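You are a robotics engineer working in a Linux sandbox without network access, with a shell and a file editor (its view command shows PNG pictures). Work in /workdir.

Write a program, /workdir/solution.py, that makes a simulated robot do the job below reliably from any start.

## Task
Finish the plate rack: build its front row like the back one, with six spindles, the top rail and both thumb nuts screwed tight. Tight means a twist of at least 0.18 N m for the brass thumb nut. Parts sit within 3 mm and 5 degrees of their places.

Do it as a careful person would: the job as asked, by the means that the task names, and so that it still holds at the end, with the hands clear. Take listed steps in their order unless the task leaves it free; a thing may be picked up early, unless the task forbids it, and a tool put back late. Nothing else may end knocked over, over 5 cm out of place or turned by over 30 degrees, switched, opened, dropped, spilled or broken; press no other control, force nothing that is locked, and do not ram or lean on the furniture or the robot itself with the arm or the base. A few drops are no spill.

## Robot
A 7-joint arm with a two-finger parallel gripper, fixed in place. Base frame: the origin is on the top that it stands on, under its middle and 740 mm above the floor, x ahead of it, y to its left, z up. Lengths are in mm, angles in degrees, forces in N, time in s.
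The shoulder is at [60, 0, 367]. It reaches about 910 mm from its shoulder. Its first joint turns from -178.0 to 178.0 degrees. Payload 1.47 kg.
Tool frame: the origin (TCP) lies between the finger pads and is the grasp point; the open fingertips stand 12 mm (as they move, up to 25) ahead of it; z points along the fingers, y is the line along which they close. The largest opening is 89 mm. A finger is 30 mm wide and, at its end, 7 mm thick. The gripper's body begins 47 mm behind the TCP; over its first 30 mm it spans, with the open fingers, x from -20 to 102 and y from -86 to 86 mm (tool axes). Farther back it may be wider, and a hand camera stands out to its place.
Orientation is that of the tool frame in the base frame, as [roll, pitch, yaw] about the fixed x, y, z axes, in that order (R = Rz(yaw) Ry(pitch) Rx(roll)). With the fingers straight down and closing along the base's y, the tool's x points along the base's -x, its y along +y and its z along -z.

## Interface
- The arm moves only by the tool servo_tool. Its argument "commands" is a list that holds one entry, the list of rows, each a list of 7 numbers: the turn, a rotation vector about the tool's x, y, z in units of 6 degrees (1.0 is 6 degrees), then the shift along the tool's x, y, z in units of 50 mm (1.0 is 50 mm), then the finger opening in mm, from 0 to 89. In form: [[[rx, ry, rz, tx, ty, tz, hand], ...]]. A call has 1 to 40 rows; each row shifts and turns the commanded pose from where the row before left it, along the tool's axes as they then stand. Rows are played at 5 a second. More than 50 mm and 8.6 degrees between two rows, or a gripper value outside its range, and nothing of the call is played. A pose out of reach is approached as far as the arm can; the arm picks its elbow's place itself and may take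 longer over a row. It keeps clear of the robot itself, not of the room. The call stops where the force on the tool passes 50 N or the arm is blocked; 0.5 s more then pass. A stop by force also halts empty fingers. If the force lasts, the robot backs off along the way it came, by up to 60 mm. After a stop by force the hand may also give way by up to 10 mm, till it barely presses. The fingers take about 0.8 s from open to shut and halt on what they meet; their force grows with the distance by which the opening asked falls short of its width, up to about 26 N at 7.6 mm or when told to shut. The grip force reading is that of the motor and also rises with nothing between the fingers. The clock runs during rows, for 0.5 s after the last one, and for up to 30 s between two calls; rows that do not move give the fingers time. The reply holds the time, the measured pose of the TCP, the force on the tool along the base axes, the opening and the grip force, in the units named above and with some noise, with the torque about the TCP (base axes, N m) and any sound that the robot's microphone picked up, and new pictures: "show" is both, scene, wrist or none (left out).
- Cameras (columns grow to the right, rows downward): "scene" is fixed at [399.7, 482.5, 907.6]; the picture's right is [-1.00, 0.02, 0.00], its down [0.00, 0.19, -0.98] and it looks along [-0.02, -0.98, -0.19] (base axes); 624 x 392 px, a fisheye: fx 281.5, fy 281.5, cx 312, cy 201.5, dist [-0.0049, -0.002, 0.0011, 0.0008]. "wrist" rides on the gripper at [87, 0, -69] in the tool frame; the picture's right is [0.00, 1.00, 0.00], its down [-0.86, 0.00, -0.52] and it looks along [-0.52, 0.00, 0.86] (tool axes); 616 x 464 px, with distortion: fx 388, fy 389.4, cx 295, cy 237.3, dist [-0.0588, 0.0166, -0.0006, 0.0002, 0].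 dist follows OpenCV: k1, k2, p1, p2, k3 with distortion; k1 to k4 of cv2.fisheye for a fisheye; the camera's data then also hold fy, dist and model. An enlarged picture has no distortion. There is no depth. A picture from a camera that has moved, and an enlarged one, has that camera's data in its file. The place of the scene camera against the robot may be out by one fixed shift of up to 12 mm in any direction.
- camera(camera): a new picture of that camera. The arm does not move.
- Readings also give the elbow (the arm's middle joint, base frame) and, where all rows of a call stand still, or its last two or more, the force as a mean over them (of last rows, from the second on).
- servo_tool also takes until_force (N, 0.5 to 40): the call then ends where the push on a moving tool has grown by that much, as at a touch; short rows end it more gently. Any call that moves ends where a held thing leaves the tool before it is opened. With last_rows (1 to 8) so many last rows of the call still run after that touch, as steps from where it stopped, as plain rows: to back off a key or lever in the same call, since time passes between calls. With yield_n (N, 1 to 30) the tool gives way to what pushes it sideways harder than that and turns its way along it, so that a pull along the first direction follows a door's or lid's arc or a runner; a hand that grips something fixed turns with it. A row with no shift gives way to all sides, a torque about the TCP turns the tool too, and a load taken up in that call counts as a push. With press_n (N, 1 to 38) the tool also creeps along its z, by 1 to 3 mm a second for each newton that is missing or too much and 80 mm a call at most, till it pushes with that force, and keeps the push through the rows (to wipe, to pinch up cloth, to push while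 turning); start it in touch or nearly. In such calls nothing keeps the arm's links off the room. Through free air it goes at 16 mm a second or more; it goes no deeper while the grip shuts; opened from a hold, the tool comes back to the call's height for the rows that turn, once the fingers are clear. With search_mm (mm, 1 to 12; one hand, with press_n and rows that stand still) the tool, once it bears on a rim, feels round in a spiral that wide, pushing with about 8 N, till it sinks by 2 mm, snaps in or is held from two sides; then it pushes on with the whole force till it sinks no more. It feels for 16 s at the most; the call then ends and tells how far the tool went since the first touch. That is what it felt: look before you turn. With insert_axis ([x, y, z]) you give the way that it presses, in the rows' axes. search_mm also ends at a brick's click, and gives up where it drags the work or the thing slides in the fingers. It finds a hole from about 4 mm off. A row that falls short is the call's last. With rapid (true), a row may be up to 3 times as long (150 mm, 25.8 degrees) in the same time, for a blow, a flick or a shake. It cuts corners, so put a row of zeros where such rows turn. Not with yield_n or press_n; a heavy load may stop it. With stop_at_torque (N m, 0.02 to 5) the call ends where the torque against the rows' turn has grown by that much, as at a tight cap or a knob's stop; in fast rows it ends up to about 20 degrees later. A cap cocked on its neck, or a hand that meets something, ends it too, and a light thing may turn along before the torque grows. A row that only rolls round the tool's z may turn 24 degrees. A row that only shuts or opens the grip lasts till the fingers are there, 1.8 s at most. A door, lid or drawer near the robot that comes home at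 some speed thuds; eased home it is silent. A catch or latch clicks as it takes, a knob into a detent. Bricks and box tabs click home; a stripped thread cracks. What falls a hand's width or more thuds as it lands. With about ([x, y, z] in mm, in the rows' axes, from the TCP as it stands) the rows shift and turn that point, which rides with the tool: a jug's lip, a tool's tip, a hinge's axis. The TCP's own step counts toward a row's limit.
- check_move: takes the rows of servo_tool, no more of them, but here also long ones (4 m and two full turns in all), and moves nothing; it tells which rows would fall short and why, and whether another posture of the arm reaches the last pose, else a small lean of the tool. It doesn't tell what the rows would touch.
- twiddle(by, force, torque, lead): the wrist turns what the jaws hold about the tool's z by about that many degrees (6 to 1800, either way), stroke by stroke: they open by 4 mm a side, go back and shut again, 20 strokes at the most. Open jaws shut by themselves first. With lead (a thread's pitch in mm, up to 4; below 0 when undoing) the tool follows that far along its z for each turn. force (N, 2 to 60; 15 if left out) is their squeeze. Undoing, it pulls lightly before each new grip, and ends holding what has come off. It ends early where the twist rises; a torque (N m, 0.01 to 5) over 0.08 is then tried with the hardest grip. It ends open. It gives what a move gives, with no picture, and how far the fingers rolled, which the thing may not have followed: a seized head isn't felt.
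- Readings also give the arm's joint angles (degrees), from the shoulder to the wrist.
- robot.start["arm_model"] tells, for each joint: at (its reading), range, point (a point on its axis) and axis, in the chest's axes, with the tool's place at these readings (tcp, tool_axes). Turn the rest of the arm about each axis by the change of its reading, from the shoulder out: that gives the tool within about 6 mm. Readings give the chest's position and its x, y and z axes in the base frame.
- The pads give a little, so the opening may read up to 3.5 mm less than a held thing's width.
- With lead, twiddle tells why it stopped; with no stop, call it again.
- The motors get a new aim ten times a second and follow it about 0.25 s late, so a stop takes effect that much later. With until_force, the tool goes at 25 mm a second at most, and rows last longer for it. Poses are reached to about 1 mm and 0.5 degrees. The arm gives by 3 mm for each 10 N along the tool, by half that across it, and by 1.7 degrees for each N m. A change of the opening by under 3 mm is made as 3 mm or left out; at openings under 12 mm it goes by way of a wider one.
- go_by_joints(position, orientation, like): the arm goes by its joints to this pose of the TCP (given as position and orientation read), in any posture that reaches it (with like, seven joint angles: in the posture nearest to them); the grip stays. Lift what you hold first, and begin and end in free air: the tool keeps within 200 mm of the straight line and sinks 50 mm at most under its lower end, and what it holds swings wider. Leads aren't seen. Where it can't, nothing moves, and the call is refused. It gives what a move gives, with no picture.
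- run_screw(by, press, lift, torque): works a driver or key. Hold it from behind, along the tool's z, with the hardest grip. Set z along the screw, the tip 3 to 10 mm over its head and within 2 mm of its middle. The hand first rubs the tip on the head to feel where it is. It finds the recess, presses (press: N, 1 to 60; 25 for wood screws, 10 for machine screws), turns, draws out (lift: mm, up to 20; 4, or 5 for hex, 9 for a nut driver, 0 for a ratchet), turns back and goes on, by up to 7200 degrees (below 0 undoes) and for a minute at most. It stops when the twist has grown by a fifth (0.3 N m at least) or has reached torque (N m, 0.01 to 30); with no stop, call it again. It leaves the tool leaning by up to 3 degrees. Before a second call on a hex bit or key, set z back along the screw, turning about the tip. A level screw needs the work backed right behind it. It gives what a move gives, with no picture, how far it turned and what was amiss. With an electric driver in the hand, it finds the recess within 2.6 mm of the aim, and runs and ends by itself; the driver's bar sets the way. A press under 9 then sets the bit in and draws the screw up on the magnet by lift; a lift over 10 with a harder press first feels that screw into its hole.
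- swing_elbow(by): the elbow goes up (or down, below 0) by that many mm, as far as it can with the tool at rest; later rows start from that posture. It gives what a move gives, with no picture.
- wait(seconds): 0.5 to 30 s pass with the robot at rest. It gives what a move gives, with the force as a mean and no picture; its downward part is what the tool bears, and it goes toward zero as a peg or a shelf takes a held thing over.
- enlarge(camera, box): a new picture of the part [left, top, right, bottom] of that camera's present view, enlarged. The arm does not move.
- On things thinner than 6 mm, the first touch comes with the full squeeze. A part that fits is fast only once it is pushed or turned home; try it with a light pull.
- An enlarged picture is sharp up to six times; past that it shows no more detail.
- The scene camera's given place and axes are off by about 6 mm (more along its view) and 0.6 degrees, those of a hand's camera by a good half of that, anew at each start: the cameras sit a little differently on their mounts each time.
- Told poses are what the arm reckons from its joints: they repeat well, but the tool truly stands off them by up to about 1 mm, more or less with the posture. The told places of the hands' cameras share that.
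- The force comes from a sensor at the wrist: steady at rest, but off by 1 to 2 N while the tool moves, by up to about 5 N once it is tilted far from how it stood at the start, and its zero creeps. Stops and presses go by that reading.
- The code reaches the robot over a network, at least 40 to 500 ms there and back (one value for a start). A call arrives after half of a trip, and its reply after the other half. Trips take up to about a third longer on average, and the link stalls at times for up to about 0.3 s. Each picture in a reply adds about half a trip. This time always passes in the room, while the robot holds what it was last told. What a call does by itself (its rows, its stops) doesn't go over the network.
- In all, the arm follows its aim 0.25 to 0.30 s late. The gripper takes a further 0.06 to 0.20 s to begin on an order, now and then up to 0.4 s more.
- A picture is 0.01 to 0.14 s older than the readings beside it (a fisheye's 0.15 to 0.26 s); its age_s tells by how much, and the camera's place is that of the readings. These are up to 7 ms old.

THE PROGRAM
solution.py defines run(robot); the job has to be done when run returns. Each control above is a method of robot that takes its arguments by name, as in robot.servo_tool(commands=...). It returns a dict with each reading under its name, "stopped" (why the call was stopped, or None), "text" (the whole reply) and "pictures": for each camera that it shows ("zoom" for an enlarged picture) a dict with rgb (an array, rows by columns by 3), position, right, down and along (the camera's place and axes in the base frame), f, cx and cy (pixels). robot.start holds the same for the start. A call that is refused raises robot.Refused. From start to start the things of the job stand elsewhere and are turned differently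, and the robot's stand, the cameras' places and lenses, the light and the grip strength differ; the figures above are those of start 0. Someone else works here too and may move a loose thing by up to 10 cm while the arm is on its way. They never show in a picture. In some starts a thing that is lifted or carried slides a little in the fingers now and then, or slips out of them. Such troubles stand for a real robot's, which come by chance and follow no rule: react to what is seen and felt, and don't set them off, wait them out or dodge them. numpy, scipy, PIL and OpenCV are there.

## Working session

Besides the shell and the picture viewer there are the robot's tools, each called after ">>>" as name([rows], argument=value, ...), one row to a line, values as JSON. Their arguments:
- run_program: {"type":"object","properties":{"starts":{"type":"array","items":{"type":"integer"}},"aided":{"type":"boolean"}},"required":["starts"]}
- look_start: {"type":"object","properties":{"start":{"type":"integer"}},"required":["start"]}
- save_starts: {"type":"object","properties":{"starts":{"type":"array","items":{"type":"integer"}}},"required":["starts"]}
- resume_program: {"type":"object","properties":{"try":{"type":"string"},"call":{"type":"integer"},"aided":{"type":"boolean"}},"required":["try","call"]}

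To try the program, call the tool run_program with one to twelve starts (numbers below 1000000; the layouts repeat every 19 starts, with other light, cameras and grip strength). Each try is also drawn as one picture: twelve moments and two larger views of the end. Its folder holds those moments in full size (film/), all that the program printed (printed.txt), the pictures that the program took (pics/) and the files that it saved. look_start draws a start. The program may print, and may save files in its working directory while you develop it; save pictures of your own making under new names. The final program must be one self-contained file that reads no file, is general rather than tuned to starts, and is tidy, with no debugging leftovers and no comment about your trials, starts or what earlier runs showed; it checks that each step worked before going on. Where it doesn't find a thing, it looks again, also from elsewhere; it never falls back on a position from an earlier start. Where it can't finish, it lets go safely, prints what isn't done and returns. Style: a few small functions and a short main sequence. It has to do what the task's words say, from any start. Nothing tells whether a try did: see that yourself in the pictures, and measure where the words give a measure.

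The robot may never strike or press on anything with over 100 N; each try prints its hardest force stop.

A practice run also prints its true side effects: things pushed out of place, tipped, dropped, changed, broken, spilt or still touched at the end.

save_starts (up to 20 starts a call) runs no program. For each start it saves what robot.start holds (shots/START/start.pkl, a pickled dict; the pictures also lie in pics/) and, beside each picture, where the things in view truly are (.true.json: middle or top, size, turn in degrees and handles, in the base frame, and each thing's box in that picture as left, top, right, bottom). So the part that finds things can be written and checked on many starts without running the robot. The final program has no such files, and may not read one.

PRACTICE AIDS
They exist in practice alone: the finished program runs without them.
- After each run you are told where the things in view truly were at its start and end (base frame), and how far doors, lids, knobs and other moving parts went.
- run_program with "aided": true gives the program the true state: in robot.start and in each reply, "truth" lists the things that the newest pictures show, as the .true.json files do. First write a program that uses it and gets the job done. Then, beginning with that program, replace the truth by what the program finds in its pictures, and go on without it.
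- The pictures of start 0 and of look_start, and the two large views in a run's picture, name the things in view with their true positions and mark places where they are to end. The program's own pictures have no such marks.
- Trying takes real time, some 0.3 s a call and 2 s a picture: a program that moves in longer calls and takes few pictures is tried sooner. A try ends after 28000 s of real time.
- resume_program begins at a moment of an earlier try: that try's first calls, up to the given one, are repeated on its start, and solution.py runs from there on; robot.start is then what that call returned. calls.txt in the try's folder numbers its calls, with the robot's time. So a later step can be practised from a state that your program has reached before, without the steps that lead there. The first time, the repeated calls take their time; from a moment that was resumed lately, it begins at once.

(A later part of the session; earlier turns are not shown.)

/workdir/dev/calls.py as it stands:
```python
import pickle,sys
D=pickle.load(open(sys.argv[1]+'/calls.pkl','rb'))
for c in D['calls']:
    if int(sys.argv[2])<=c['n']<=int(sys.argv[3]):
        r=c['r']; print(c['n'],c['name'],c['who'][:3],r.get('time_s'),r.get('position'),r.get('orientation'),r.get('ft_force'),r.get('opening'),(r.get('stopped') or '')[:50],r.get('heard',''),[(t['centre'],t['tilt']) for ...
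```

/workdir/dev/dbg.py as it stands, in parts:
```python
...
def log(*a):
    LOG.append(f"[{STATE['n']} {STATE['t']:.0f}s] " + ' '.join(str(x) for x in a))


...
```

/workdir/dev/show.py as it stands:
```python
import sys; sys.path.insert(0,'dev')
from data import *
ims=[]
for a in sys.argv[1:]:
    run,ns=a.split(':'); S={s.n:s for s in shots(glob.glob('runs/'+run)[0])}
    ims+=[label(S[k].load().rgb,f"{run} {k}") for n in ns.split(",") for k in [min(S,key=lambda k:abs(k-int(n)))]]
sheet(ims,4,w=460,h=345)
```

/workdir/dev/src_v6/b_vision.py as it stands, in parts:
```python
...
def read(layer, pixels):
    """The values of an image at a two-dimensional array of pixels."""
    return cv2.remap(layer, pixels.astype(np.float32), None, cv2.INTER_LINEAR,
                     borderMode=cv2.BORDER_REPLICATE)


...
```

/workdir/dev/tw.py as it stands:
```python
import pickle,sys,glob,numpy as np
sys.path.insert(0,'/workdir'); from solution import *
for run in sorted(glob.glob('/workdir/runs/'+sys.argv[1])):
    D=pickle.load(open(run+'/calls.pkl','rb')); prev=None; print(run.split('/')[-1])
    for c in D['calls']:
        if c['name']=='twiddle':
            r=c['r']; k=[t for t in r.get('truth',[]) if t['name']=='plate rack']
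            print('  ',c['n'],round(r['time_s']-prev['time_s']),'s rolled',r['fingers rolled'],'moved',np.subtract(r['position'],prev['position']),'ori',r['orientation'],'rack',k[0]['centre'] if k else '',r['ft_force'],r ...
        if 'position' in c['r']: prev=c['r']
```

```bash
cd /workdir; for f in runs/042*/log.txt; do echo "${f:5:12} $(grep 'option top' $f | tail -1 | cut -d' ' -f6-20) | $(grep 'held top rail' $f | head -1 | cut -d' ' -f6-) | $(grep 'lowered top' $f | cut -d' ' -f7 | tr '\n' ' ')"; done | cut -c1-250; python dev/tw.py '042*' | cut -c1-150
```

```text
042_start116 1 2.41 r 226.0 lean -24.0 roll -5.0 at [ 0. -0.  5.] span | 0.6 [-1.8 -0.   0. ] [-0.   0.1 -0.1] true-seen [-0.5  0.7  0.9] tilt 0 | 28.4 28.0 27.6 27.4 29.1 28.6 -1.2 
042_start122 0 5.05 r 184.0 lean -24.0 roll -8.0 at [-0.  1. 13.] span 220.0 | 0.51 [ 1.  -0.3 -0. ] [-0.   0.1  0.4] true-seen [ 0.2 -2.2 -1.5] tilt 4 | 6.8 -0.0 
042_start125  |  | 
042_start130 0 0.37 r 423.0 lean -12.0 roll 0.0 at [ 0. -0. -4.] span 402.0 | 0.75 [ 0.4 -0.4 -0. ] [0.  0.2 0.1] true-seen [-1.  -0.6 -1. ] tilt 0 | 2.7 
042_start132 5 6.61 r 246.0 lean -24.0 roll -9.0 at [-42.   1.  13.] | 0.55 [-0.3 -0.4  0. ] [0.  0.  0.5] true-seen [0.7 1.8 1.7] tilt 2 | 28.4 -0.1 
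042_start134  |  | 
042_start116
   323 63 s rolled 1070.0 moved [-0.1  0.3 -3.1] ori [179.9, 0.7, -125.3] rack [358.0, 155.0, 111.0] [0.8, 0.3, -0.2] [8.4, 43.4, 170.2] 
   325 63 s rolled 1070.0 moved [ 0.2  0.1 -2.8] ori [-179.9, 0.6, -125.7] rack [358.0, 155.0, 111.0] [0.7, 0.6, -0.3] [7.0, 42.9, 171.8] 
   330 14 s rolled 30.0 moved [ 0.  -0.2 -0.3] ori [-180.0, 0.0, 67.4] rack [358.0, 155.0, 111.0] [0.3, 0.5, -0.3] [3.7, 43.4, -18.8] the twist at the
   332 29 s rolled 240.0 moved [-0.4  0.1 -1.1] ori [-179.9, 0.5, -15.2] rack [358.0, 155.0, 111.0] [0.3, 0.3, -0.5] [5.2, 43.5, 62.5] 
   369 69 s rolled 1020.0 moved [-1.1  0.8 -3. ] ori [-179.4, 0.0, -120.6] rack [357.0, 155.0, 111.0] [0.4, 0.2, -0.4] [8.8, 53.1, 117.0] 
   371 70 s rolled 1050.0 moved [-1.5 -0.2 -1.7] ori [179.4, 0.0, -149.7] rack [357.0, 155.0, 111.0] [0.4, 0.1, -0.5] [16.2, 54.3, 139.8] 
   373 16 s rolled 100.0 moved [-1.1  0.4 -0.5] ori [179.8, -0.2, -52.1] rack [357.0, 155.0, 111.0] [0.5, 0.1, -0.4] [-0.4, 52.2, 55.4] the twist at t
   379 31 s rolled 240.0 moved [ 0.8 -2.7 -0.3] ori [-179.9, -0.4, -61.6] rack [357.0, 155.0, 111.0] [0.5, 0.1, -0.4] [0.9, 51.8, 63.2] 
042_start122
   315 63 s rolled 1080.0 moved [ 0.2  0.  -3.9] ori [179.3, 0.0, -135.4] rack [351.0, 111.0, 111.0] [0.7, 0.1, 0.1] [24.3, 47.7, 164.7] 
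   317 63 s rolled 1080.0 moved [-0.1 -0.1 -3.7] ori [179.4, 0.2, -135.4] rack [351.0, 111.0, 111.0] [0.8, -0.1, 0.0] [22.4, 45.9, 166.3] 
   320 12 s rolled 1.0 moved [0.2 0.3 0. ] ori [179.8, 0.1, 38.7] rack [351.0, 111.0, 111.0] [0.2, 0.1, -0.3] [7.6, 43.9, 3.9] the twist at the wrist 
   326 21 s rolled 240.0 moved [ 0.2  0.3 -0.3] ori [-180.0, -0.1, -14.8] rack [351.0, 111.0, 111.0] [0.5, 0.2, -0.1] [11.2, 44.1, 54.7] 
   410 63 s rolled 961.0 moved [-1.9  1.4 -3.1] ori [-179.8, 0.3, -75.3] rack [350.0, 111.0, 111.0] [0.5, 0.4, 0.0] [7.8, 52.8, 60.2] 
   413 63 s rolled 960.0 moved [-2.2  0.8 -3.3] ori [-179.2, 0.2, -75.5] rack [350.0, 111.0, 111.0] [0.3, 0.6, 0.2] [8.2, 51.9, 60.0] 
   419 35 s rolled 243.0 moved [-1.9  1.3 -0.3] ori [-179.9, 0.1, 92.0] rack [350.0, 111.0, 111.0] [0.6, 0.3, 0.1] [-33.8, 60.0, -74.6] the twist at t
   425 30 s rolled 240.0 moved [-3.   0.1  0.3] ori [179.9, 0.1, -73.4] rack [350.0, 110.0, 111.0] [0.5, 0.3, 0.1] [-3.0, 52.2, 66.7] 
042_start125
042_start130
   302 63 s rolled 1080.0 moved [-1.6  0.2 -2.5] ori [-179.4, 0.1, -166.0] rack [550.0, 68.0, 111.0] [-0.1, -0.6, 0.2] [19.2, 58.1, 175.6] 
   308 63 s rolled 1080.0 moved [-0.2  0.7 -2.8] ori [-179.2, 0.2, -164.6] rack [550.0, 68.0, 111.0] [0.2, -0.7, 0.1] [17.3, 57.3, 175.3] 
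   310 56 s rolled 270.0 moved [ 0.1  0.3 -1.7] ori [179.9, 0.5, 72.7] rack [550.0, 68.0, 111.0] [0.1, -0.7, 0.3] [-5.1, 56.1, -48.1] the twist at the
   312 20 s rolled 240.0 moved [ 0.5 -0.3 -0.3] ori [-179.7, 0.4, -44.7] rack [550.0, 68.0, 111.0] [-0.1, -0.5, 0.5] [6.1, 55.7, 62.0] 
   342 63 s rolled 1060.0 moved [-0.2 -0.1 -3.6] ori [179.7, 0.0, -160.2] rack [550.0, 68.0, 111.0] [-0.1, -0.8, 0.5] [6.8, 44.2, 155.6] 
   344 63 s rolled 1060.0 moved [ 0.2  0.4 -4.1] ori [-179.8, 0.6, -160.0] rack [550.0, 68.0, 111.0] [-0.2, -0.9, 0.5] [8.3, 42.7, 154.5] 
   350 15 s rolled 63.0 moved [ 0.3 -0.5  0.1] ori [-179.8, -0.1, -71.5] rack [550.0, 68.0, 111.0] [-0.3, -1.0, 0.8] [3.3, 43.2, 69.8] the twist at th
   352 28 s rolled 240.0 moved [ 0.1 -0.6 -0.7] ori [-179.8, 0.0, -59.2] rack [549.0, 68.0, 111.0] [0.0, -0.9, 0.9] [2.8, 43.0, 57.8] 
042_start132
   318 62 s rolled 1080.0 moved [ 0.1  0.7 -2.9] ori [-179.4, 0.6, -120.2] rack [344.0, 158.0, 111.0] [-0.3, 0.1, 0.0] [12.4, 43.6, 164.9] 
   324 63 s rolled 1080.0 moved [ 0.7  1.4 -2.8] ori [-180.0, 0.4, -120.5] rack [344.0, 158.0, 111.0] [-0.6, 0.1, -0.2] [11.6, 43.0, 165.6] 
   328 17 s rolled 85.0 moved [ 0.9  1.4 -0.4] ori [-180.0, 0.2, -40.4] rack [343.0, 158.0, 111.0] [-0.7, -0.2, -0.1] [8.4, 43.4, 87.9] the twist at t
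   331 37 s rolled 240.0 moved [ 0.9  1.  -1.3] ori [180.0, 0.1, -60.9] rack [344.0, 158.0, 111.0] [-0.3, -0.1, -0.4] [8.9, 43.2, 108.0] 
   388 68 s rolled 1010.0 moved [ 0.2  1.2 -2. ] ori [-179.8, 0.2, -110.3] rack [343.0, 157.0, 111.0] [-0.6, -0.2, -0.4] [8.0, 54.6, 106.8] 
   390 68 s rolled 1040.0 moved [-0.1  1.4 -3.6] ori [179.7, -0.1, -140.0] rack [343.0, 157.0, 111.0] [-0.4, -0.1, -0.6] [15.0, 54.4, 131.2] 
   396 27 s rolled 144.0 moved [ 0.9 -0.1 -2. ] ori [179.9, 0.0, 26.9] rack [343.0, 157.0, 111.0] [-0.6, -0.2, -0.3] [-30.6, 59.1, -0.9] the twist at 
   398 16 s rolled 63.0 moved [ 0.1  0.9 -1.9] ori [-179.9, -0.1, -98.1] rack [343.0, 157.0, 111.0] [-0.5, 0.0, -0.5] [-2.5, 52.8, 102.6] the twist at
042_start134
```

```bash
cd /workdir; sed -n '1,46p' runs/042_start125/log.txt | cut -c1-330
```

```text
[15 29s] calib [12, 11, 11, 11, 11] 0.07 [ 2.6  1.8 12.4] [0.  0.1 0.5]
[22 39s] level Holder [(0.85, 0.68), (0.77, 0.66), (0.84, 0.66), (0.29, 0.45), (0.29, 0.45)]
[22 39s] level Nut [(0.97, 0.7)]
[29 50s] level Holder [(0.27, 0.7), (0.88, 0.68), (0.86, 0.66), (0.9, 0.66), (0.01, 0.51)]
[29 50s] level Nut [(0.96, 0.74)]
[29 50s] level Rail [(0.85, 0.19), (0.25, 0.17), (0.26, 0.16), (0.22, 0.13), (0.19, 0.1)]
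[29 50s] stock 6 [('spi', -243.0, 38.0, -0.0), ('spi', -239.0, -32.0, -0.0), ('spi', -234.0, -102.0, -0.0), ('thu', -229.0, -177.0, 0.0), ('spi', 236.0, 70.0, -0.0), ('spi', 245.0, -69.0, -0.0), ('spi', 241.0, 0.0, -0.0), ('thu', 250.0, -145.0, -0.0), ('top', 11.0, -165.0, 10.0)]
[32 56s] option spindle 0 0.37 r 740.0 lean 12.0 roll -0.0 at [ -7.   4. 131.] span 616.0 [ 2. 51. -8.]
[36 62s] hover spindle 0.65 [-1.3  0.1  0. ]
[61 93s] held spindle 0.7 [0.7] [ 0.5 -0.  -0.1] true-seen [-0.5  0.1  1.2] tilt 0
[62 93s] socket 0.93 [-0.1 -0.5 -0. ]
[65 102s] lowered spindle True -0.2 [-0.4, 0.3, 1.0]
[68 105s] confirm spindle 0.72 [ 3.  -4.4  0.1] true-seen [-1.7  2.4  0.3] tilt 2
[68 105s] TROUBLE the spindle does not sit in its place [-21. -60. 227.] [('rail', [12.0, -166.0, 19.0], 4, 0), ('nut', [-228.0, -176.0, 8.0], 4, 0)]
[71 109s] recheck marks 10
[71 109s] recheck 10 0.08 [-0.1  0.2  0. ] [ 0.  0. -0.]
[84 128s] search spindle [-243.   38.    0.] 4 []
[97 148s] search spindle [-215.  -76.    0.] 4 [[-281.0, -186.0, -26.0], [-281.0, -184.0, -28.0], [-281.0, -184.0, -27.0], [-288.0, -92.0, -16.0]]
[111 170s] fallen spindle 0.23 0.13 tilt 12.4 true-seen [-49.1 -82.2 129.5] tilt 0
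[124 193s] fallen spindle 0.19 0.12 tilt 9.7 true-seen [-58.1  10.2  90. ] tilt 0
[138 217s] search spindle [224. -46.   0.] 4 []
[153 240s] search spindle [  4. -61.   0.] 4 [[-22.0, -58.0, 91.0], [-22.0, -58.0, 91.0], [-22.0, -58.0, 91.0], [-22.0, -58.0, 91.0]]
[169 264s] fallen spindle 0.46 0.28 tilt 2.2 true-seen [-0.8  0.5 -1.5] tilt 2
[182 286s] fallen spindle 0.32 0.12 tilt 80.5 true-seen [-47.6 -36.5  78.5] tilt 0
[195 309s] search spindle [-203. -255.    0.] 4 []
[209 330s] search spindle [ 236. -226.    0.] 4 [[350.0, -108.0, -58.0], [353.0, -107.0, -64.0], [279.0, -90.0, 68.0]]
[223 350s] fallen spindle 0.22 0.07 tilt 28.8 true-seen [100.1 -42.7 142.9] tilt 0
[237 373s] fallen spindle 0.25 0.17 tilt 27.3 true-seen [ 43.8 -22.3  32.8] tilt 0
[253 401s] search spindle [  16. -240.    0.] 4 [[-15.0, -166.0, 113.0], [-15.0, -166.0, 113.0], [-15.0, -166.0, 112.0], [-15.0, -166.0, 113.0]]
[268 423s] fallen spindle 0.24 0.13 tilt 89.8 true-seen [  -0.7 -113.   -17.1] tilt 2
[280 446s] search spindle [-226.   84.    0.] 4 [[-425.0, 161.0, 9.0], [-290.0, 12.0, 67.0]]
[293 468s] fallen spindle 0.32 0.18 tilt 85.2 true-seen [-177.9  198.1   64.8] tilt 0
[306 492s] fallen spindle 0.24 0.14 tilt 90.3 true-seen [-51.7  34.3  35.4] tilt 0
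[322 517s] search spindle [213. 114.   0.] 4 [[260.0, 7.0, -157.0]]
[338 541s] fallen spindle 0.14 0.12 tilt 20.0 true-seen [ 22.   15.2 260.5] tilt 0
[354 567s] search spindle [-7. 99.  0.] 4 [[-292.0, 14.0, 4.0], [-22.0, -57.0, 93.0]]
[367 588s] fallen spindle 0.31 0.21 tilt 88.9 true-seen [-52.3  42.3  93.2] tilt 0
[367 588s] TROUBLE the spindle was not found [-196.   27.  245.] [('rail', [12.0, -166.0, 19.0], 4, 0), ('nut', [-228.0, -177.0, 8.0], 4, 0), ('nut', [251.0, -145.0, 8.0], 4, 0)]
[371 598s] recheck marks 10
[371 598s] recheck 10 0.08 [ 0.1 -0.2  0. ] [ 0.  0. -0.]
[373 600s] option spindle 0 0.12 r 701.0 lean 12.0 roll 0.0 at [ -7.   4. 131.] span 576.0 [ 0. 43. -2.]
[376 605s] hover spindle 0.61 [-1.1  0.2  0. ]
[398 631s] held spindle 0.78 [0.6] [ 0.3 -0.  -0.7] true-seen [-1.   0.2 -0.3] tilt 0
[399 631s] socket 0.58 [-0.3 -0.  -0. ]
[405 641s] lowered spindle True 17.2 [-1.7, -2.8, 1.6]
[409 644s] SLID 2 [ 0.   0.  -5.2] [41. 41. 50.] [ 9.6 -0.3 -5.1] true-seen [-0.7  0.2  6.4] tilt 4
```

```bash
cd /workdir; grep -n -B14 -A22 -m1 'TROUBLE' runs/042_start134/log.txt | cut -c1-330
```

```text
24-[135 200s] lowered spindle True -0.6 [-0.1, -0.3, 0.1]
25-[138 203s] confirm spindle 0.49 [ 0.8 -0.2 -0. ] true-seen [-0.7  1.2 -0. ] tilt 0
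26-[141 207s] option spindle 0 0.02 r 598.0 lean -0.0 roll -0.0 at [ -2.   3. 131.] span 549.0 [ 0. 66.  2.]
27-[144 212s] hover spindle 0.64 [-1.1  0.4  0. ]
28-[167 242s] held spindle 0.73 [0.7] [ 0.7  0.  -0.8] true-seen [-0.2  2.   0.8] tilt 0
29-[168 242s] socket 0.94 [-0.2 -0.3 -0. ]
30-[170 250s] lowered spindle True -0.6 [-0.7, -0.5, 0.4]
31-[173 254s] confirm spindle 0.55 [-1.1 -0.1  0. ] true-seen [ 0.7  1.4 -0. ] tilt 0
32-[176 258s] option spindle 0 0.08 r 665.0 lean 12.0 roll -0.0 at [  4.  -7. 131.] span 559.0 [ 0. 53. -1.]
33-[179 262s] hover spindle 0.55 [-1.1 -0.2  0. ]
34-[199 287s] held spindle 0.71 [0.7] [ 0.8 -0.1 -0.3] true-seen [-0.1  0.7 -0. ] tilt 0
35-[200 287s] socket 0.94 [-0.  -0.2 -0. ]
36-[205 300s] lowered spindle True -0.4 [-0.9, -0.4, 0.7]
37-[208 304s] confirm spindle 0.42 [ 0.1  4.8 -0. ] true-seen [-0.1 -1.7 -0. ] tilt 2
38:[208 304s] TROUBLE the spindle does not sit in its place [ 61. -61. 225.] [('rail', [1.0, -154.0, 19.0], 0, 0), ('nut', [-239.0, -149.0, 8.0], 0, 0), ('nut', [241.0, -150.0, 8.0], 0, 0)]
39-[211 309s] recheck marks 7
40-[211 309s] recheck 7 0.03 [0.2 0.  0. ] [ 0.  0. -0.]
41-[224 328s] search spindle [240. -76.   0.] 4 [[307.0, 28.0, -8.0], [294.0, 23.0, 13.0], [307.0, 31.0, -7.0], [294.0, -98.0, 13.0]]
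42-[238 351s] fallen spindle 0.26 0.15 tilt 90.0 true-seen [-20.7 -66.4 101.5] tilt 0
43-[253 377s] fallen spindle 0.26 0.19 tilt 89.6 true-seen [-42.2 -56.1  79.2] tilt 0
44-[269 405s] search spindle [-220.  -50.    0.] 4 []
45-[283 429s] search spindle [220. -51.   0.] 4 []
46-[299 455s] search spindle [ -0. -50.   0.] 4 [[-277.0, -69.0, 5.0], [-228.0, -103.0, 95.0]]
47-[315 480s] fallen spindle 0.13 0.1 tilt 33.4 true-seen [-11.8 172.3  76.2] tilt 0
48-[331 508s] fallen spindle 0.21 0.1 tilt 89.2 true-seen [-58.7 127.7 -14.2] tilt 0
49-[346 534s] search spindle [-221. -230.    0.] 4 [[-279.0, -110.0, 95.0]]
50-[362 560s] fallen spindle 0.17 0.11 tilt 93.8 true-seen [-42.4 176.  -17.1] tilt 0
51-[374 584s] search spindle [ 219. -231.    0.] 4 [[293.0, -111.0, 32.0], [293.0, -110.0, 32.0], [294.0, -109.0, 32.0], [293.0, -110.0, 33.0]]
52-[386 606s] fallen spindle 0.33 0.11 tilt 90.0 true-seen [-173.2  -54.6   73.8] tilt 0
53-[399 630s] fallen spindle 0.3 0.14 tilt 90.0 true-seen [-147.2  -54.5   73.2] tilt 0
54-[414 656s] search spindle [  -1. -230.    0.] 4 [[287.0, -118.0, 8.0], [232.0, -159.0, 96.0], [247.0, -165.0, 75.0]]
55-[427 678s] fallen spindle 0.3 0.15 tilt 89.9 true-seen [-171.3  -46.3   73.2] tilt 0
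56-[440 703s] fallen spindle 0.22 0.08 tilt 44.8 true-seen [ -99.6 -166.5   20.5] tilt 2
57-[456 730s] search spindle [-220.  110.    0.] 4 [[-428.0, 106.0, -6.0], [-428.0, 109.0, 5.0], [-323.0, 184.0, 4.0], [-429.0, 107.0, -7.0]]
58-[472 754s] fallen spindle 0.32 0.23 tilt 97.1 true-seen [164.5 310.3  92.7] tilt 0
59-[486 781s] fallen spindle 0.2 0.16 tilt 83.4 true-seen [242.6 221.5  76.3] tilt 0
60-[501 809s] search spindle [220. 109.   0.] 4 [[305.0, 36.0, -6.0], [66.0, -61.0, 88.0], [66.0, -61.0, 88.0], [296.0, 39.0, 19.0]]
```

```bash
cd /workdir; export OMP_NUM_THREADS=1; python - <<'E'
import glob,re,numpy as np
A=[]
for f in sorted(glob.glob('runs/0[234]*/log.txt')):
    for m in re.finditer(r'\[(\d+) \d+s\] confirm spindle ([\d.]+) \[(.*?)\] true-seen \[(.*?)\] tilt (\d+)',open(f).read()):
        d=np.array(m.group(3).split(),float); A.append((np.linalg.norm(d),int(m.group(5)),float(m.group(2))))
        if A[-1][0]>2.2 or A[-1][1]>0 or A[-1][2]<0.42: print(f[5:17],m.group(1),m.group(2),d,m.group(5))
A=np.array(A); print(len(A),np.percentile(A[:,0],[50,90,99]),np.percentile(A[:,2],[1,5,50]))
E
python dev/calls.py runs/042_start125 61 68 | cut -c1-200;  python dev/calls.py runs/042_start134 200 208 | cut -c1-200; rm -f pics/m.png; python dev/show.py '042_start125:61,62,68' '042_start134:199,200,208'
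```

```text
028_start47/ 150 0.53 [ 0.9  1.4 -0. ] 1
030_start3/l 147 0.75 [ 1.1 -0.9  0. ] 1
031_start100 184 0.8 [ 3.8 -4.   0.1] 2
031_start108 145 0.56 [ 0.9 -0.2  0. ] 1
035_start124 131 0.74 [ 0.6 -0.1  0. ] 1
035_start132 244 0.74 [-0.8 -1.4  0.1] 1
042_start122 262 0.77 [-1.7 -0.5  0.1] 1
042_start125 68 0.72 [ 3.  -4.4  0.1] 2
042_start134 208 0.42 [ 0.1  4.8 -0. ] 2
272 [0.76811457 1.30535504 2.84042359] [0.4613 0.54   0.76  ]
61 enlarge ['zoom', 'measure_spindle', 'measure_held'] None None None None None   []
62 enlarge ['zoom', 'measure_socket', 'seat'] None None None None None   []
63 servo_tool ['play', 'move', 'place'] 95.3 [452.1, -311.7, 196.1] [179.8, -12.2, -62.1] [-0.7, 0.1, 0.2] 12.0   []
64 servo_tool ['play', 'move', 'place'] 96.6 [451.5, -309.8, 196.2] [179.8, -12.2, -62.1] [-0.3, 0.2, 0.7] 12.0   []
65 servo_tool ['play', 'feel_down', 'lower_into'] 101.8 [451.3, -310.4, 174.1] [179.9, -12.2, -62.1] [-0.4, 0.3, 1.0] 12.0 stopped in row 22: the force on the tool changed b  []
66 servo_tool ['play', 'grip', 'release'] 103.3 [450.6, -309.9, 174.0] [179.9, -12.2, -62.1] [-0.2, 0.4, 0.5] 25.5   [([452.0, -312.0, 104.0], 2)]
67 servo_tool ['play', 'move', 'confirm'] 104.9 [451.1, -309.4, 240.5] [179.9, -12.1, -62.0] [-0.2, 0.2, 0.2] 25.5   [([452.0, -312.0, 104.0], 2)]
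68 enlarge ['zoom', 'confirm', 'seat'] None None None None None   [([452.0, -312.0, 104.0], 2)]
200 enlarge ['zoom', 'measure_socket', 'seat'] None None None None None   []
201 servo_tool ['play', 'move', 'place'] 290.2 [622.6, 150.8, 314.9] [-179.5, -11.4, 30.6] [-0.5, -0.7, -0.7] 11.9   [([620.0, 151.0, 246.0], 1)]
202 servo_tool ['play', 'move', 'place'] 291.6 [624.4, 149.6, 316.1] [-179.5, -11.4, 30.6] [-0.9, -0.8, -0.8] 11.9   [([622.0, 150.0, 247.0], 1)]
203 servo_tool ['play', 'move', 'place'] 293.1 [625.7, 151.1, 314.9] [-179.5, -11.4, 30.6] [-0.7, -0.5, -0.6] 11.9   [([623.0, 151.0, 246.0], 1)]
204 servo_tool ['play', 'move', 'place'] 294.5 [624.4, 149.9, 315.8] [-179.5, -11.4, 30.6] [-0.5, -1.1, -0.7] 11.9   [([622.0, 150.0, 247.0], 1)]
205 servo_tool ['play', 'feel_down', 'lower_into'] 299.9 [623.6, 149.4, 293.3] [-179.9, -11.4, 30.7] [-0.9, -0.4, 0.7] 11.9 stopped in row 22: the force on the tool changed b  []
206 servo_tool ['play', 'grip', 'release'] 302.0 [623.6, 149.4, 293.2] [-179.9, -11.4, 30.7] [-0.8, -0.8, -0.5] 25.6   [([622.0, 153.0, 224.0], 2)]
207 servo_tool ['play', 'move', 'confirm'] 303.6 [623.0, 148.5, 359.5] [-179.9, -11.4, 30.7] [-0.5, -0.5, -0.9] 25.6   [([622.0, 153.0, 224.0], 2)]
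208 enlarge ['zoom', 'confirm', 'seat'] None None None None None   [([622.0, 153.0, 224.0], 2)]
```

View /workdir/pics/m.png

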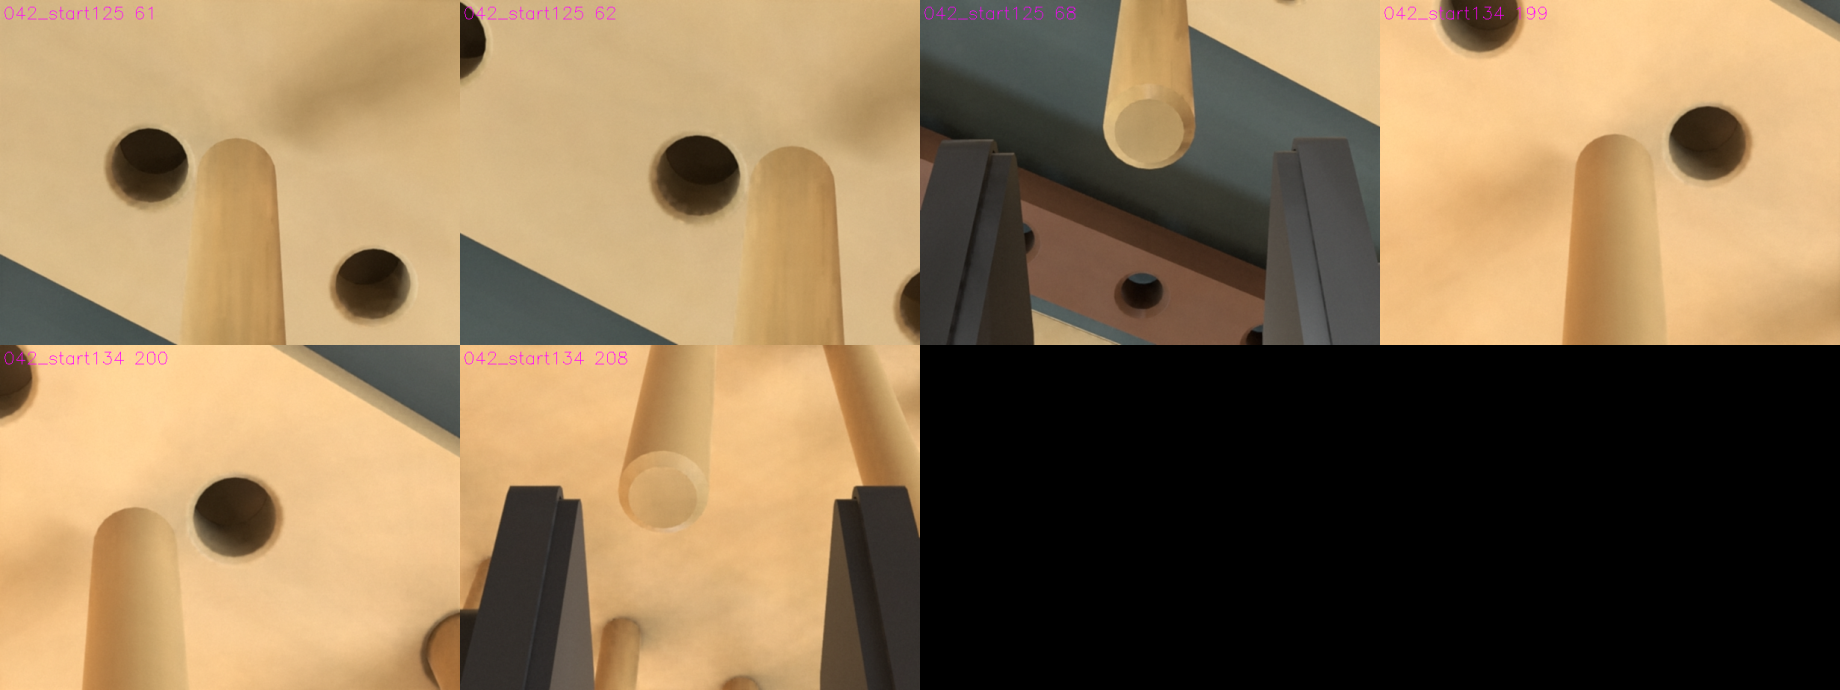

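```bash
cd /workdir; ls; wc -l src/*.py; cat src/a_head.py src/b_vision.py
```

```text
__pycache__
dev
pics
runs
shots
solution.py
src
start0
  130 src/a_head.py
  282 src/b_vision.py
  286 src/c_parts.py
  144 src/d_arm.py
  276 src/e_plan.py
   90 src/f_steps.py
  187 src/g_handling.py
   83 src/h_recovery.py
   83 src/i_job.py
 1561 total
"""Finish the plate rack: six spindles, the top rail and two thumb nuts.

Everything is found with the hand camera. The rack's holes and dowel ends locate the rack and
calibrate that camera. Each part is measured just before it is taken and again in the fingers
just before it is fitted. Poses are 4 x 4 matrices in the base frame; mm and degrees throughout.
"""
from itertools import combinations, product

import cv2
import numpy as np
from scipy import ndimage
from scipy.optimize import least_squares
from scipy.spatial import cKDTree
from scipy.spatial.transform import Rotation

# The kit. The rack's frame has x along the rows, y towards the finished row, z up from the mat.
ROW = np.arange(-105.0, 106.0, 42.0)
FRONT, BACK, POST = -60.0, 60.0, 147.0
BASE_TOP, HOLE_FLOOR, RAIL_TOP, STUD_TIP = 22.0, 4.0, 178.0, 191.0
HOLES = np.array([[x, FRONT, BASE_TOP - 0.5] for x in ROW])
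DOWELS = np.array([[x, BACK, RAIL_TOP] for x in ROW])
SPINDLE_LENGTH, RAIL_HEIGHT, NUT_HEIGHT = 172.0, 18.0, 16.0
TABLE, HOLDER_TOP, RAIL_REST = -14.0, 24.0, 10.0
NUT_LEAD_IN, THREAD_PITCH = 7.0, 1.0
TIGHT_TORQUE, FINAL_TORQUE = 0.2, 0.34
ATTEMPTS = 6
CLEAR = 245.0  # height of the TCP at which the empty hand passes over the whole kit

# The robot.
SHOULDER = np.array([60.0, 0.0, 367.0])
UPPER_ARM, FOREARM, FOREARM_KINK, WRIST_OFFSET, HAND_LENGTH = 297.7, 351.2, 12.75, 76.0, 247.0
PLINTH = (0.0, 47.0, 0.0), (260.0, 315.0, 100.0)
FINGERTIP = 25.2
CAMERA_TILT = 31.0
UP = np.array([0.0, 0.0, 1.0])


class Trouble(Exception):
    """A step did not work as it should."""


# ---------------------------------------------------------------- geometry

def pose(position=(0, 0, 0), turn=(0, 0, 0)):
    """A pose from a position and a rotation vector."""
    T = np.eye(4)
    T[:3, :3] = Rotation.from_rotvec(np.radians(turn)).as_matrix()
    T[:3, 3] = position
    return T


def upright(position, yaw):
    return pose(position, (0, 0, yaw))


def pointing_down(position, yaw, lean=0.0, roll=0.0):
    """A tool pose with its x towards yaw and the fingers swung that way by lean, and sideways by roll."""
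    return upright(position, yaw) @ pose(turn=(180 + roll, 0, 0)) @ pose(turn=(0, lean, 0))


def along(point, direction):
    """A pose at a point with its z along a direction and its y level."""
    return upright(point, heading(direction)) @ pose(turn=(0, 90 - elevation(direction), 0))


def raised(T, height):
    return pose(UP * height) @ T


def backed(T, distance):
    return T @ pose((0, 0, -distance))


def inverse(T):
    return np.linalg.inv(T)


def apply(T, points):
    return np.asarray(points, float) @ T[:3, :3].T + T[:3, 3]


def turn_of(T):
    return np.degrees(Rotation.from_matrix(T[:3, :3]).as_rotvec())


def heading(vector):
    return np.degrees(np.arctan2(vector[..., 1], vector[..., 0]))


def elevation(vector):
    return np.degrees(np.arctan2(vector[2], np.hypot(*vector[:2])))


def bearing(point):
    return heading(point - SHOULDER)


def radius(point):
    return np.hypot(*(point - SHOULDER)[:2])


def polar(distance, angle, z):
    return apply(upright((*SHOULDER[:2], z), angle), (distance, 0, 0))


def wrapped(angle):
    return (angle + 180) % 360 - 180


def unit(vector):
    return vector / np.maximum(np.linalg.norm(vector, axis=-1, keepdims=True), 1e-9)


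def dot(a, b):
    return np.sum(a * b, -1, keepdims=True)


def angle_about(axis, a, b):
    return np.degrees(np.arctan2(dot(np.cross(a, b), axis), dot(a, b)))[..., 0]


def distance(a, b):
    return np.linalg.norm((a - b)[:3, 3])


def in_world(poses, points):
    """Points of a body at each of a stack of its poses."""
    return points @ np.swapaxes(poses[..., :3, :3], -1, -2) + poses[..., None, :3, 3]


# ---------------------------------------------------------------- pictures

class View:
    """A picture of the hand camera, with the camera's corrected pose."""

    def __init__(self, picture, told, correction, opening=np.inf):
        self.rgb = picture["rgb"].astype(np.float32)
        self.light = np.log(self.rgb @ np.float32([0.5, 0.4, 0.1]) + 12)
        self.tint = np.log(cv2.GaussianBlur(self.rgb, (0, 0), 0.7) + 12)
        self.smooth = cv2.GaussianBlur(self.tint, (0, 0), 0.7)
        self.focal = np.array([picture["f"], picture.get("fy", picture["f"])])
        self.centre = np.array([picture["cx"], picture["cy"]])
        self.dist = np.array(picture.get("dist", np.zeros(5)), float)
        self.told, self.opening = told, opening
        self.pose = told @ correction

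    @property
    def eye(self):
        return self.pose[:3, 3]

    def project(self, points):
        local = (np.asarray(points, float) - self.eye) @ self.pose[:3, :3]
        x, y = np.moveaxis(np.clip(local[..., :2] / np.maximum(local[..., 2:], 1e-3), -2, 2), -1, 0)
        k1, k2, p1, p2, k3 = self.dist
        r2 = x * x + y * y
        gain = 1 + r2 * (k1 + r2 * (k2 + r2 * k3))
        bent = np.stack([x * gain + 2 * p1 * x * y + p2 * (r2 + 2 * x * x),
                         y * gain + 2 * p2 * x * y + p1 * (r2 + 2 * y * y)], -1)
        return bent * self.focal + self.centre

    def rays(self, pixels):
        bent = (np.reshape(pixels, (-1, 1, 2)) - self.centre) / self.focal
        flat = cv2.undistortPoints(bent, np.eye(3), self.dist).reshape(-1, 2)
        return np.column_stack([flat, np.ones(len(flat))]) @ self.pose[:3, :3].T

    def at_height(self, pixels, z):
        rays = self.rays(pixels)
        return self.eye + rays * ((z - self.eye[2]) / np.minimum(rays[:, 2:], -0.01))

    def scale(self, points):
        """Pixels for each mm at these points."""
        return self.focal[0] / np.maximum((points - self.eye) @ self.pose[:3, 2], 1.0)

    def contains(self, pixels):
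        """Whether pixels lie in the picture and clear of the fingers."""
        x, y = np.moveaxis((pixels - self.centre) / self.focal, -1, 0)
        inside = np.all((pixels > 2) & (pixels < np.array(self.light.shape[::-1]) - 3), -1)
        beside = abs(x) - self.opening / 250
        return inside & ((y < 0.1) | (beside < 0) | (beside > 0.05 + 0.8 * y))

    def sample(self, layer, points):
        return read(layer, self.project(points))


def read(layer, pixels):
    """The values of an image at a two-dimensional array of pixels."""
    return cv2.remap(layer, pixels.astype(np.float32), None, cv2.INTER_LINEAR,
                     borderMode=cv2.BORDER_REPLICATE)


def grid(xs, ys, z=0.0):
    x, y = np.meshgrid(xs, ys)
    return np.stack([x, y, np.full(x.shape, float(z))], -1)


def peaks(score, spacing, floor):
    """The indices of the local maxima of an array, best first."""
    found = np.argwhere((score == ndimage.maximum_filter(score, spacing)) & (score > floor))
    return found[np.argsort(-score[tuple(found.T)])]


def stand_out(layer, inside, around):
    """How much higher a layer is under one mask than under another, at each place."""
    return cv2.filter2D(layer, -1, np.float32(inside / inside.sum() - around / around.sum()))


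# ---------------------------------------------------------------- round marks: holes and dowel ends

def blobs(view, sign):
    """Pixels and radii of the dark (sign -1) or light (sign 1) round spots in a picture."""
    sigmas = 2 * 1.3 ** np.arange(8)
    roundness = []
    for sigma in sigmas:
        smooth = cv2.GaussianBlur(-sign * view.light, (0, 0), sigma)
        xx, yy, xy = (cv2.Sobel(smooth, -1, *order) / 4 for order in ((2, 0), (0, 2), (1, 1)))
        roundness.append(sigma ** 2 * ((xx + yy) / 2 - np.hypot((xx - yy) / 2, xy)))
    found = peaks(np.array(roundness), (5, 7, 7), 0.05)[:120]
    return found[:, :0:-1].astype(float), 1.41 * sigmas[found[:, 0]]


def level_rows(view, pixels, radii):
    """The two ends of every level row of six spots that has the spindles' spacing and size."""
    rays = view.rays(pixels)
    drop = np.maximum(-rays[:, 2], 0.05)
    spots, sizes = rays[:, :2] / drop[:, None], radii / view.focal[0] / drop
    a, b = np.triu_indices(len(spots), 1)
    depth = np.ptp(ROW) / np.maximum(np.linalg.norm(spots[a] - spots[b], axis=1), 1e-6)
    between = spots[a, None] + np.linspace(0.2, 0.8, 4)[:, None] * (spots[b] - spots[a])[:, None]
    misses = cKDTree(spots).query(between)[0] * depth[:, None]
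    good = (((misses < 3).sum(1) >= 3) & (depth > 90) & (depth < 900)
            & (abs(sizes[a] * depth - 6.5) < 3.5) & (abs(sizes[b] * depth - 6.5) < 3.5))
    return [[view.eye + d * np.append(spots[k], -1) for k in (i, j)]
            for i, j, d in zip(a[good], b[good], depth[good])]


def spot_rack(view):
    """The likeliest pose of the rack in a picture, and how many of its twelve marks agree."""
    kinds = [(marks, *blobs(view, sign)) for marks, sign in ((HOLES, -1), (DOWELS, 1))]
    kinds = [kind for kind in kinds if len(kind[1]) >= 5]

    def agreement(rack):
        total = 0.0
        for marks, pixels, _ in kinds:
            marks = apply(rack, marks)
            misses = cKDTree(view.at_height(pixels, marks[0, 2])).query(marks)[0]
            total += np.maximum(0, 1 - (misses / 12) ** 2).sum()
        return total

    guesses = [upright((a + b) / 2, heading(b - a) + flip) @ pose(-marks.mean(0))
               for marks, pixels, radii in kinds
               for a, b in level_rows(view, pixels, radii) for flip in (0, 180)]
    return max(((g, agreement(g)) for g in guesses), key=lambda g: g[1], default=(None, 0.0))


def find_disc(view, near, size, sign, reach):
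    """The middle of a level dark or light disc of radius size within reach of a point, or None."""
    step = 0.5
    span = np.arange(-int((reach + 1.6 * size) / step), int((reach + 1.6 * size) / step) + 1) * step
    patch = grid(span, span)
    away = np.linalg.norm(patch, axis=-1)
    score = stand_out(sign * view.sample(view.light, near + patch), away < 0.9 * size,
                      (away > 1.1 * size) & (away < 1.45 * size))
    middle = near + patch.reshape(-1, 3)[np.argmax(np.where(away <= reach, score, -9))]
    spokes, radii = circle(1.0, count=40)[0], np.linspace(0.55, 1.45, 37) * size
    terms = np.column_stack([spokes[:, :2], np.ones(len(spokes))])
    for _ in range(2):
        profiles = sign * view.sample(view.light, middle + spokes[:, None] * radii[:, None])
        fall = -ndimage.gaussian_filter1d(profiles, 2, order=1, mode="nearest")
        steepest = np.maximum(fall - 0.6 * fall.max(1, keepdims=True), 1e-9)
        rim, weight = steepest @ radii / steepest.sum(1), np.ones(len(spokes))
        for _ in range(5):
            dx, dy, found_size = np.linalg.lstsq(terms * weight[:, None], rim * weight, rcond=None)[0]
            error = rim - terms @ (dx, dy, found_size)
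            weight = 1 / np.hypot(1, error / 0.25)
        middle = middle + (dx, dy, 0)
    clear = (abs(error) < 0.7) & (profiles[:, :8].mean(1) - profiles[:, -8:].mean(1) > 0.2)
    whole = view.contains(view.project(middle + size * spokes)).all()
    return middle if whole and clear.mean() > 0.8 and abs(found_size / size - 1) < 0.2 else None


def sighting(view, rack):
    """A view, the rack's marks that it shows near their places, and their pixels."""
    pairs = [(mark, find_disc(view, apply(rack, mark), size, sign, 8))
             for marks, size, sign in ((HOLES, 6.0, -1), (DOWELS, 5.4, 1)) for mark in marks]
    pairs = np.reshape([pair for pair in pairs if pair[1] is not None], (-1, 2, 3))
    return view, pairs[:, 0], view.project(pairs[:, 1])


def calibrate(sightings, correction, rack, freedom):
    """The camera's correction and the rack's pose that fit the sightings best, and the misfit.

    freedom is how far the camera and the rack's height may be off."""
    def unpack(x):
        return correction @ pose(x[:3], x[3:6]), rack @ upright((*x[7:9], x[6]), x[9])

    def misfit(x):
        correction, placed = unpack(x)
        errors = [x[:7] * (1, 1, 1, 1, 1, 1, 0.1) / freedom]
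        for view, marks, pixels in sightings:
            view.pose = view.told @ correction
            points = apply(placed, marks)
            errors.append(((view.project(points) - pixels) / view.scale(points)[:, None]).ravel())
        return np.concatenate(errors)

    best = least_squares(misfit, np.zeros(10), loss="soft_l1", f_scale=0.3)
    return *unpack(best.x), np.median(abs(best.fun[7:]))


# ---------------------------------------------------------------- outlines of the parts
# An outline is a pair of arrays in the part's frame: points, and the directions along it there.

def circle(size, centre=(0, 0, 0), count=24, towards=0.0, arc=360.0):
    angles = np.radians(towards + arc * ((np.arange(count) + 0.5) / count - 0.5))
    spokes = np.column_stack([np.cos(angles), np.sin(angles), np.zeros(count)])
    return centre + size * spokes, np.cross(UP, spokes)


def line(start, end, count):
    return np.linspace(start, end, count), np.tile(unit(np.subtract(end, start, dtype=float)), (count, 1))


def joined(*outlines):
    return tuple(np.concatenate(arrays) for arrays in zip(*outlines))


def rectangle(length, width, z, counts):
    corners = np.array([(x * length / 2, y * width / 2, z) for x, y in ((-1, -1), (1, -1), (1, 1), (-1, 1))])
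    return joined(*(line(a + 2 * unit(b - a), b - 2 * unit(b - a), count)
                    for a, b, count in zip(corners, np.roll(corners, -1, 0), 2 * counts)))


def flanks(eye, size, low, high, count):
    """The two edges of an upright cylinder as they are seen from eye."""
    side = size * unit(np.cross(UP, eye))
    return joined(*(line(s * side + UP * low, s * side + UP * high, count) for s in (-1, 1)))


def across(view, poses, outline):
    """The pixels of an outline at each of the poses, and steps of one mm across it there."""
    points = in_world(poses, outline[0])
    pixels = view.project(points)
    tangent = unit(view.project(in_world(poses, outline[0] + 0.1 * outline[1])) - pixels)
    return pixels, tangent[..., ::-1] * (1, -1) * view.scale(points)[..., None]


def edge_support(view, poses, outline, width):
    """For each pose, from 0 to 1: how clearly the picture has edges along the outline, within width."""
    support = []
    for batch in np.array_split(poses, len(poses) // 4000 + 1):
        pixels, steps = across(view, batch, outline)
        over, along = (np.linalg.norm(read(view.smooth, pixels + step) - read(view.smooth, pixels - step), axis=-1)
                       for step in (width * steps, width * steps[..., ::-1] * (1, -1)))
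        support.append(np.mean(np.maximum(over - along, 0) / (over + 0.08) * view.contains(pixels), -1))
    return np.concatenate(support)


def nearest_edges(view, T, outline, reach):
    """For each point of an outline: the pixel of the clearest edge nearby, the way across, a weight."""
    (pixels,), (steps,) = across(view, T[None], outline)
    offsets = np.linspace(-1.5 * reach, 1.5 * reach, 61)
    profiles = read(view.rgb, pixels[:, None] + steps[:, None] * offsets[:, None])
    blur = max(2.0, 0.6 / (view.scale(apply(T, outline[0].mean(0))) * (offsets[1] - offsets[0])))
    slope = np.linalg.norm(ndimage.gaussian_filter1d(profiles, blur, 1, order=1, mode="nearest"), axis=-1)
    best = np.argmax(slope * np.exp(-0.5 * (offsets / reach) ** 2), 1)[:, None]
    height = np.take_along_axis(slope, best, 1)
    crest = np.maximum(slope - 0.7 * height, 1e-9) * (abs(np.arange(61) - best) <= 2 * blur)
    contrast = 2.5 * blur * height[:, 0] / (2 * profiles.mean((1, 2)) + 40)
    weight = contrast ** 2 / (contrast ** 2 + 0.06 ** 2) * view.contains(pixels)
    found = pixels + steps * (crest @ offsets / crest.sum(1))[:, None]
    return found, steps / (np.sum(steps ** 2, 1, keepdims=True) + 1e-9), weight


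def fit_outline(views, shape, guess, freedom, reach=1.5):
    """The pose near guess at which shape(eye) lies on the pictures' edges, and the share that does.

    freedom tells how far the part may be off along and about each of its own axes."""
    outlines = [shape(apply(inverse(guess), view.eye)) for view in views]
    x = np.zeros(6)

    def placed(x):
        return guess @ pose(*(x * freedom).reshape(2, 3))

    def gaps(x, edges):
        return np.concatenate([np.sum((view.project(apply(placed(x), outline[0])) - found) * way, 1)
                               for view, outline, (found, way, _) in zip(views, outlines, edges)])

    for within in (reach, 0.6 * reach, 0.4 * reach):
        edges = [nearest_edges(view, placed(x), outline, within) for view, outline in zip(views, outlines)]
        weight = np.concatenate([edge[2] for edge in edges])
        for _ in range(4):
            gap = gaps(x, edges)
            slopes = np.column_stack([(gaps(x + d, edges) - gap) / 0.01 for d in 0.01 * np.eye(6)])
            trust = weight / (1 + (gap / (0.3 * within)) ** 2) / 0.4 ** 2
            x = x - np.linalg.solve(slopes.T * trust @ slopes + np.eye(6), slopes.T * trust @ gap + x)
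    seen = sum(view.contains(view.project(apply(placed(x), o[0]))).sum() for view, o in zip(views, outlines))
    return placed(x), np.sum(weight * (abs(gaps(x, edges)) < 0.3 * reach)) / max(seen, 20)


def refit(views, shape, guess, others, freedom, reach=2.0):
    """As fit_outline, but where that fits poorly it also tries the likeliest of some other poses."""
    best, share = fit_outline(views, shape, guess, freedom, reach)
    if share > 0.75:
        return best, share
    support = sum(edge_support(view, others, shape(apply(inverse(guess), view.eye)), 1.0) for view in views)
    ends, fits = in_world(others, shape(UP)[0][::10]), [(best, share, 0.12)]
    for _ in range(6):
        k = np.argmax(support)
        fits.append((*fit_outline(views, shape, others[k], freedom, reach), 0.0))
        support[abs(ends - ends[k]).max((1, 2)) < 5] = 0
    return max(fits, key=lambda fit: fit[1] + fit[2])[:2]
```

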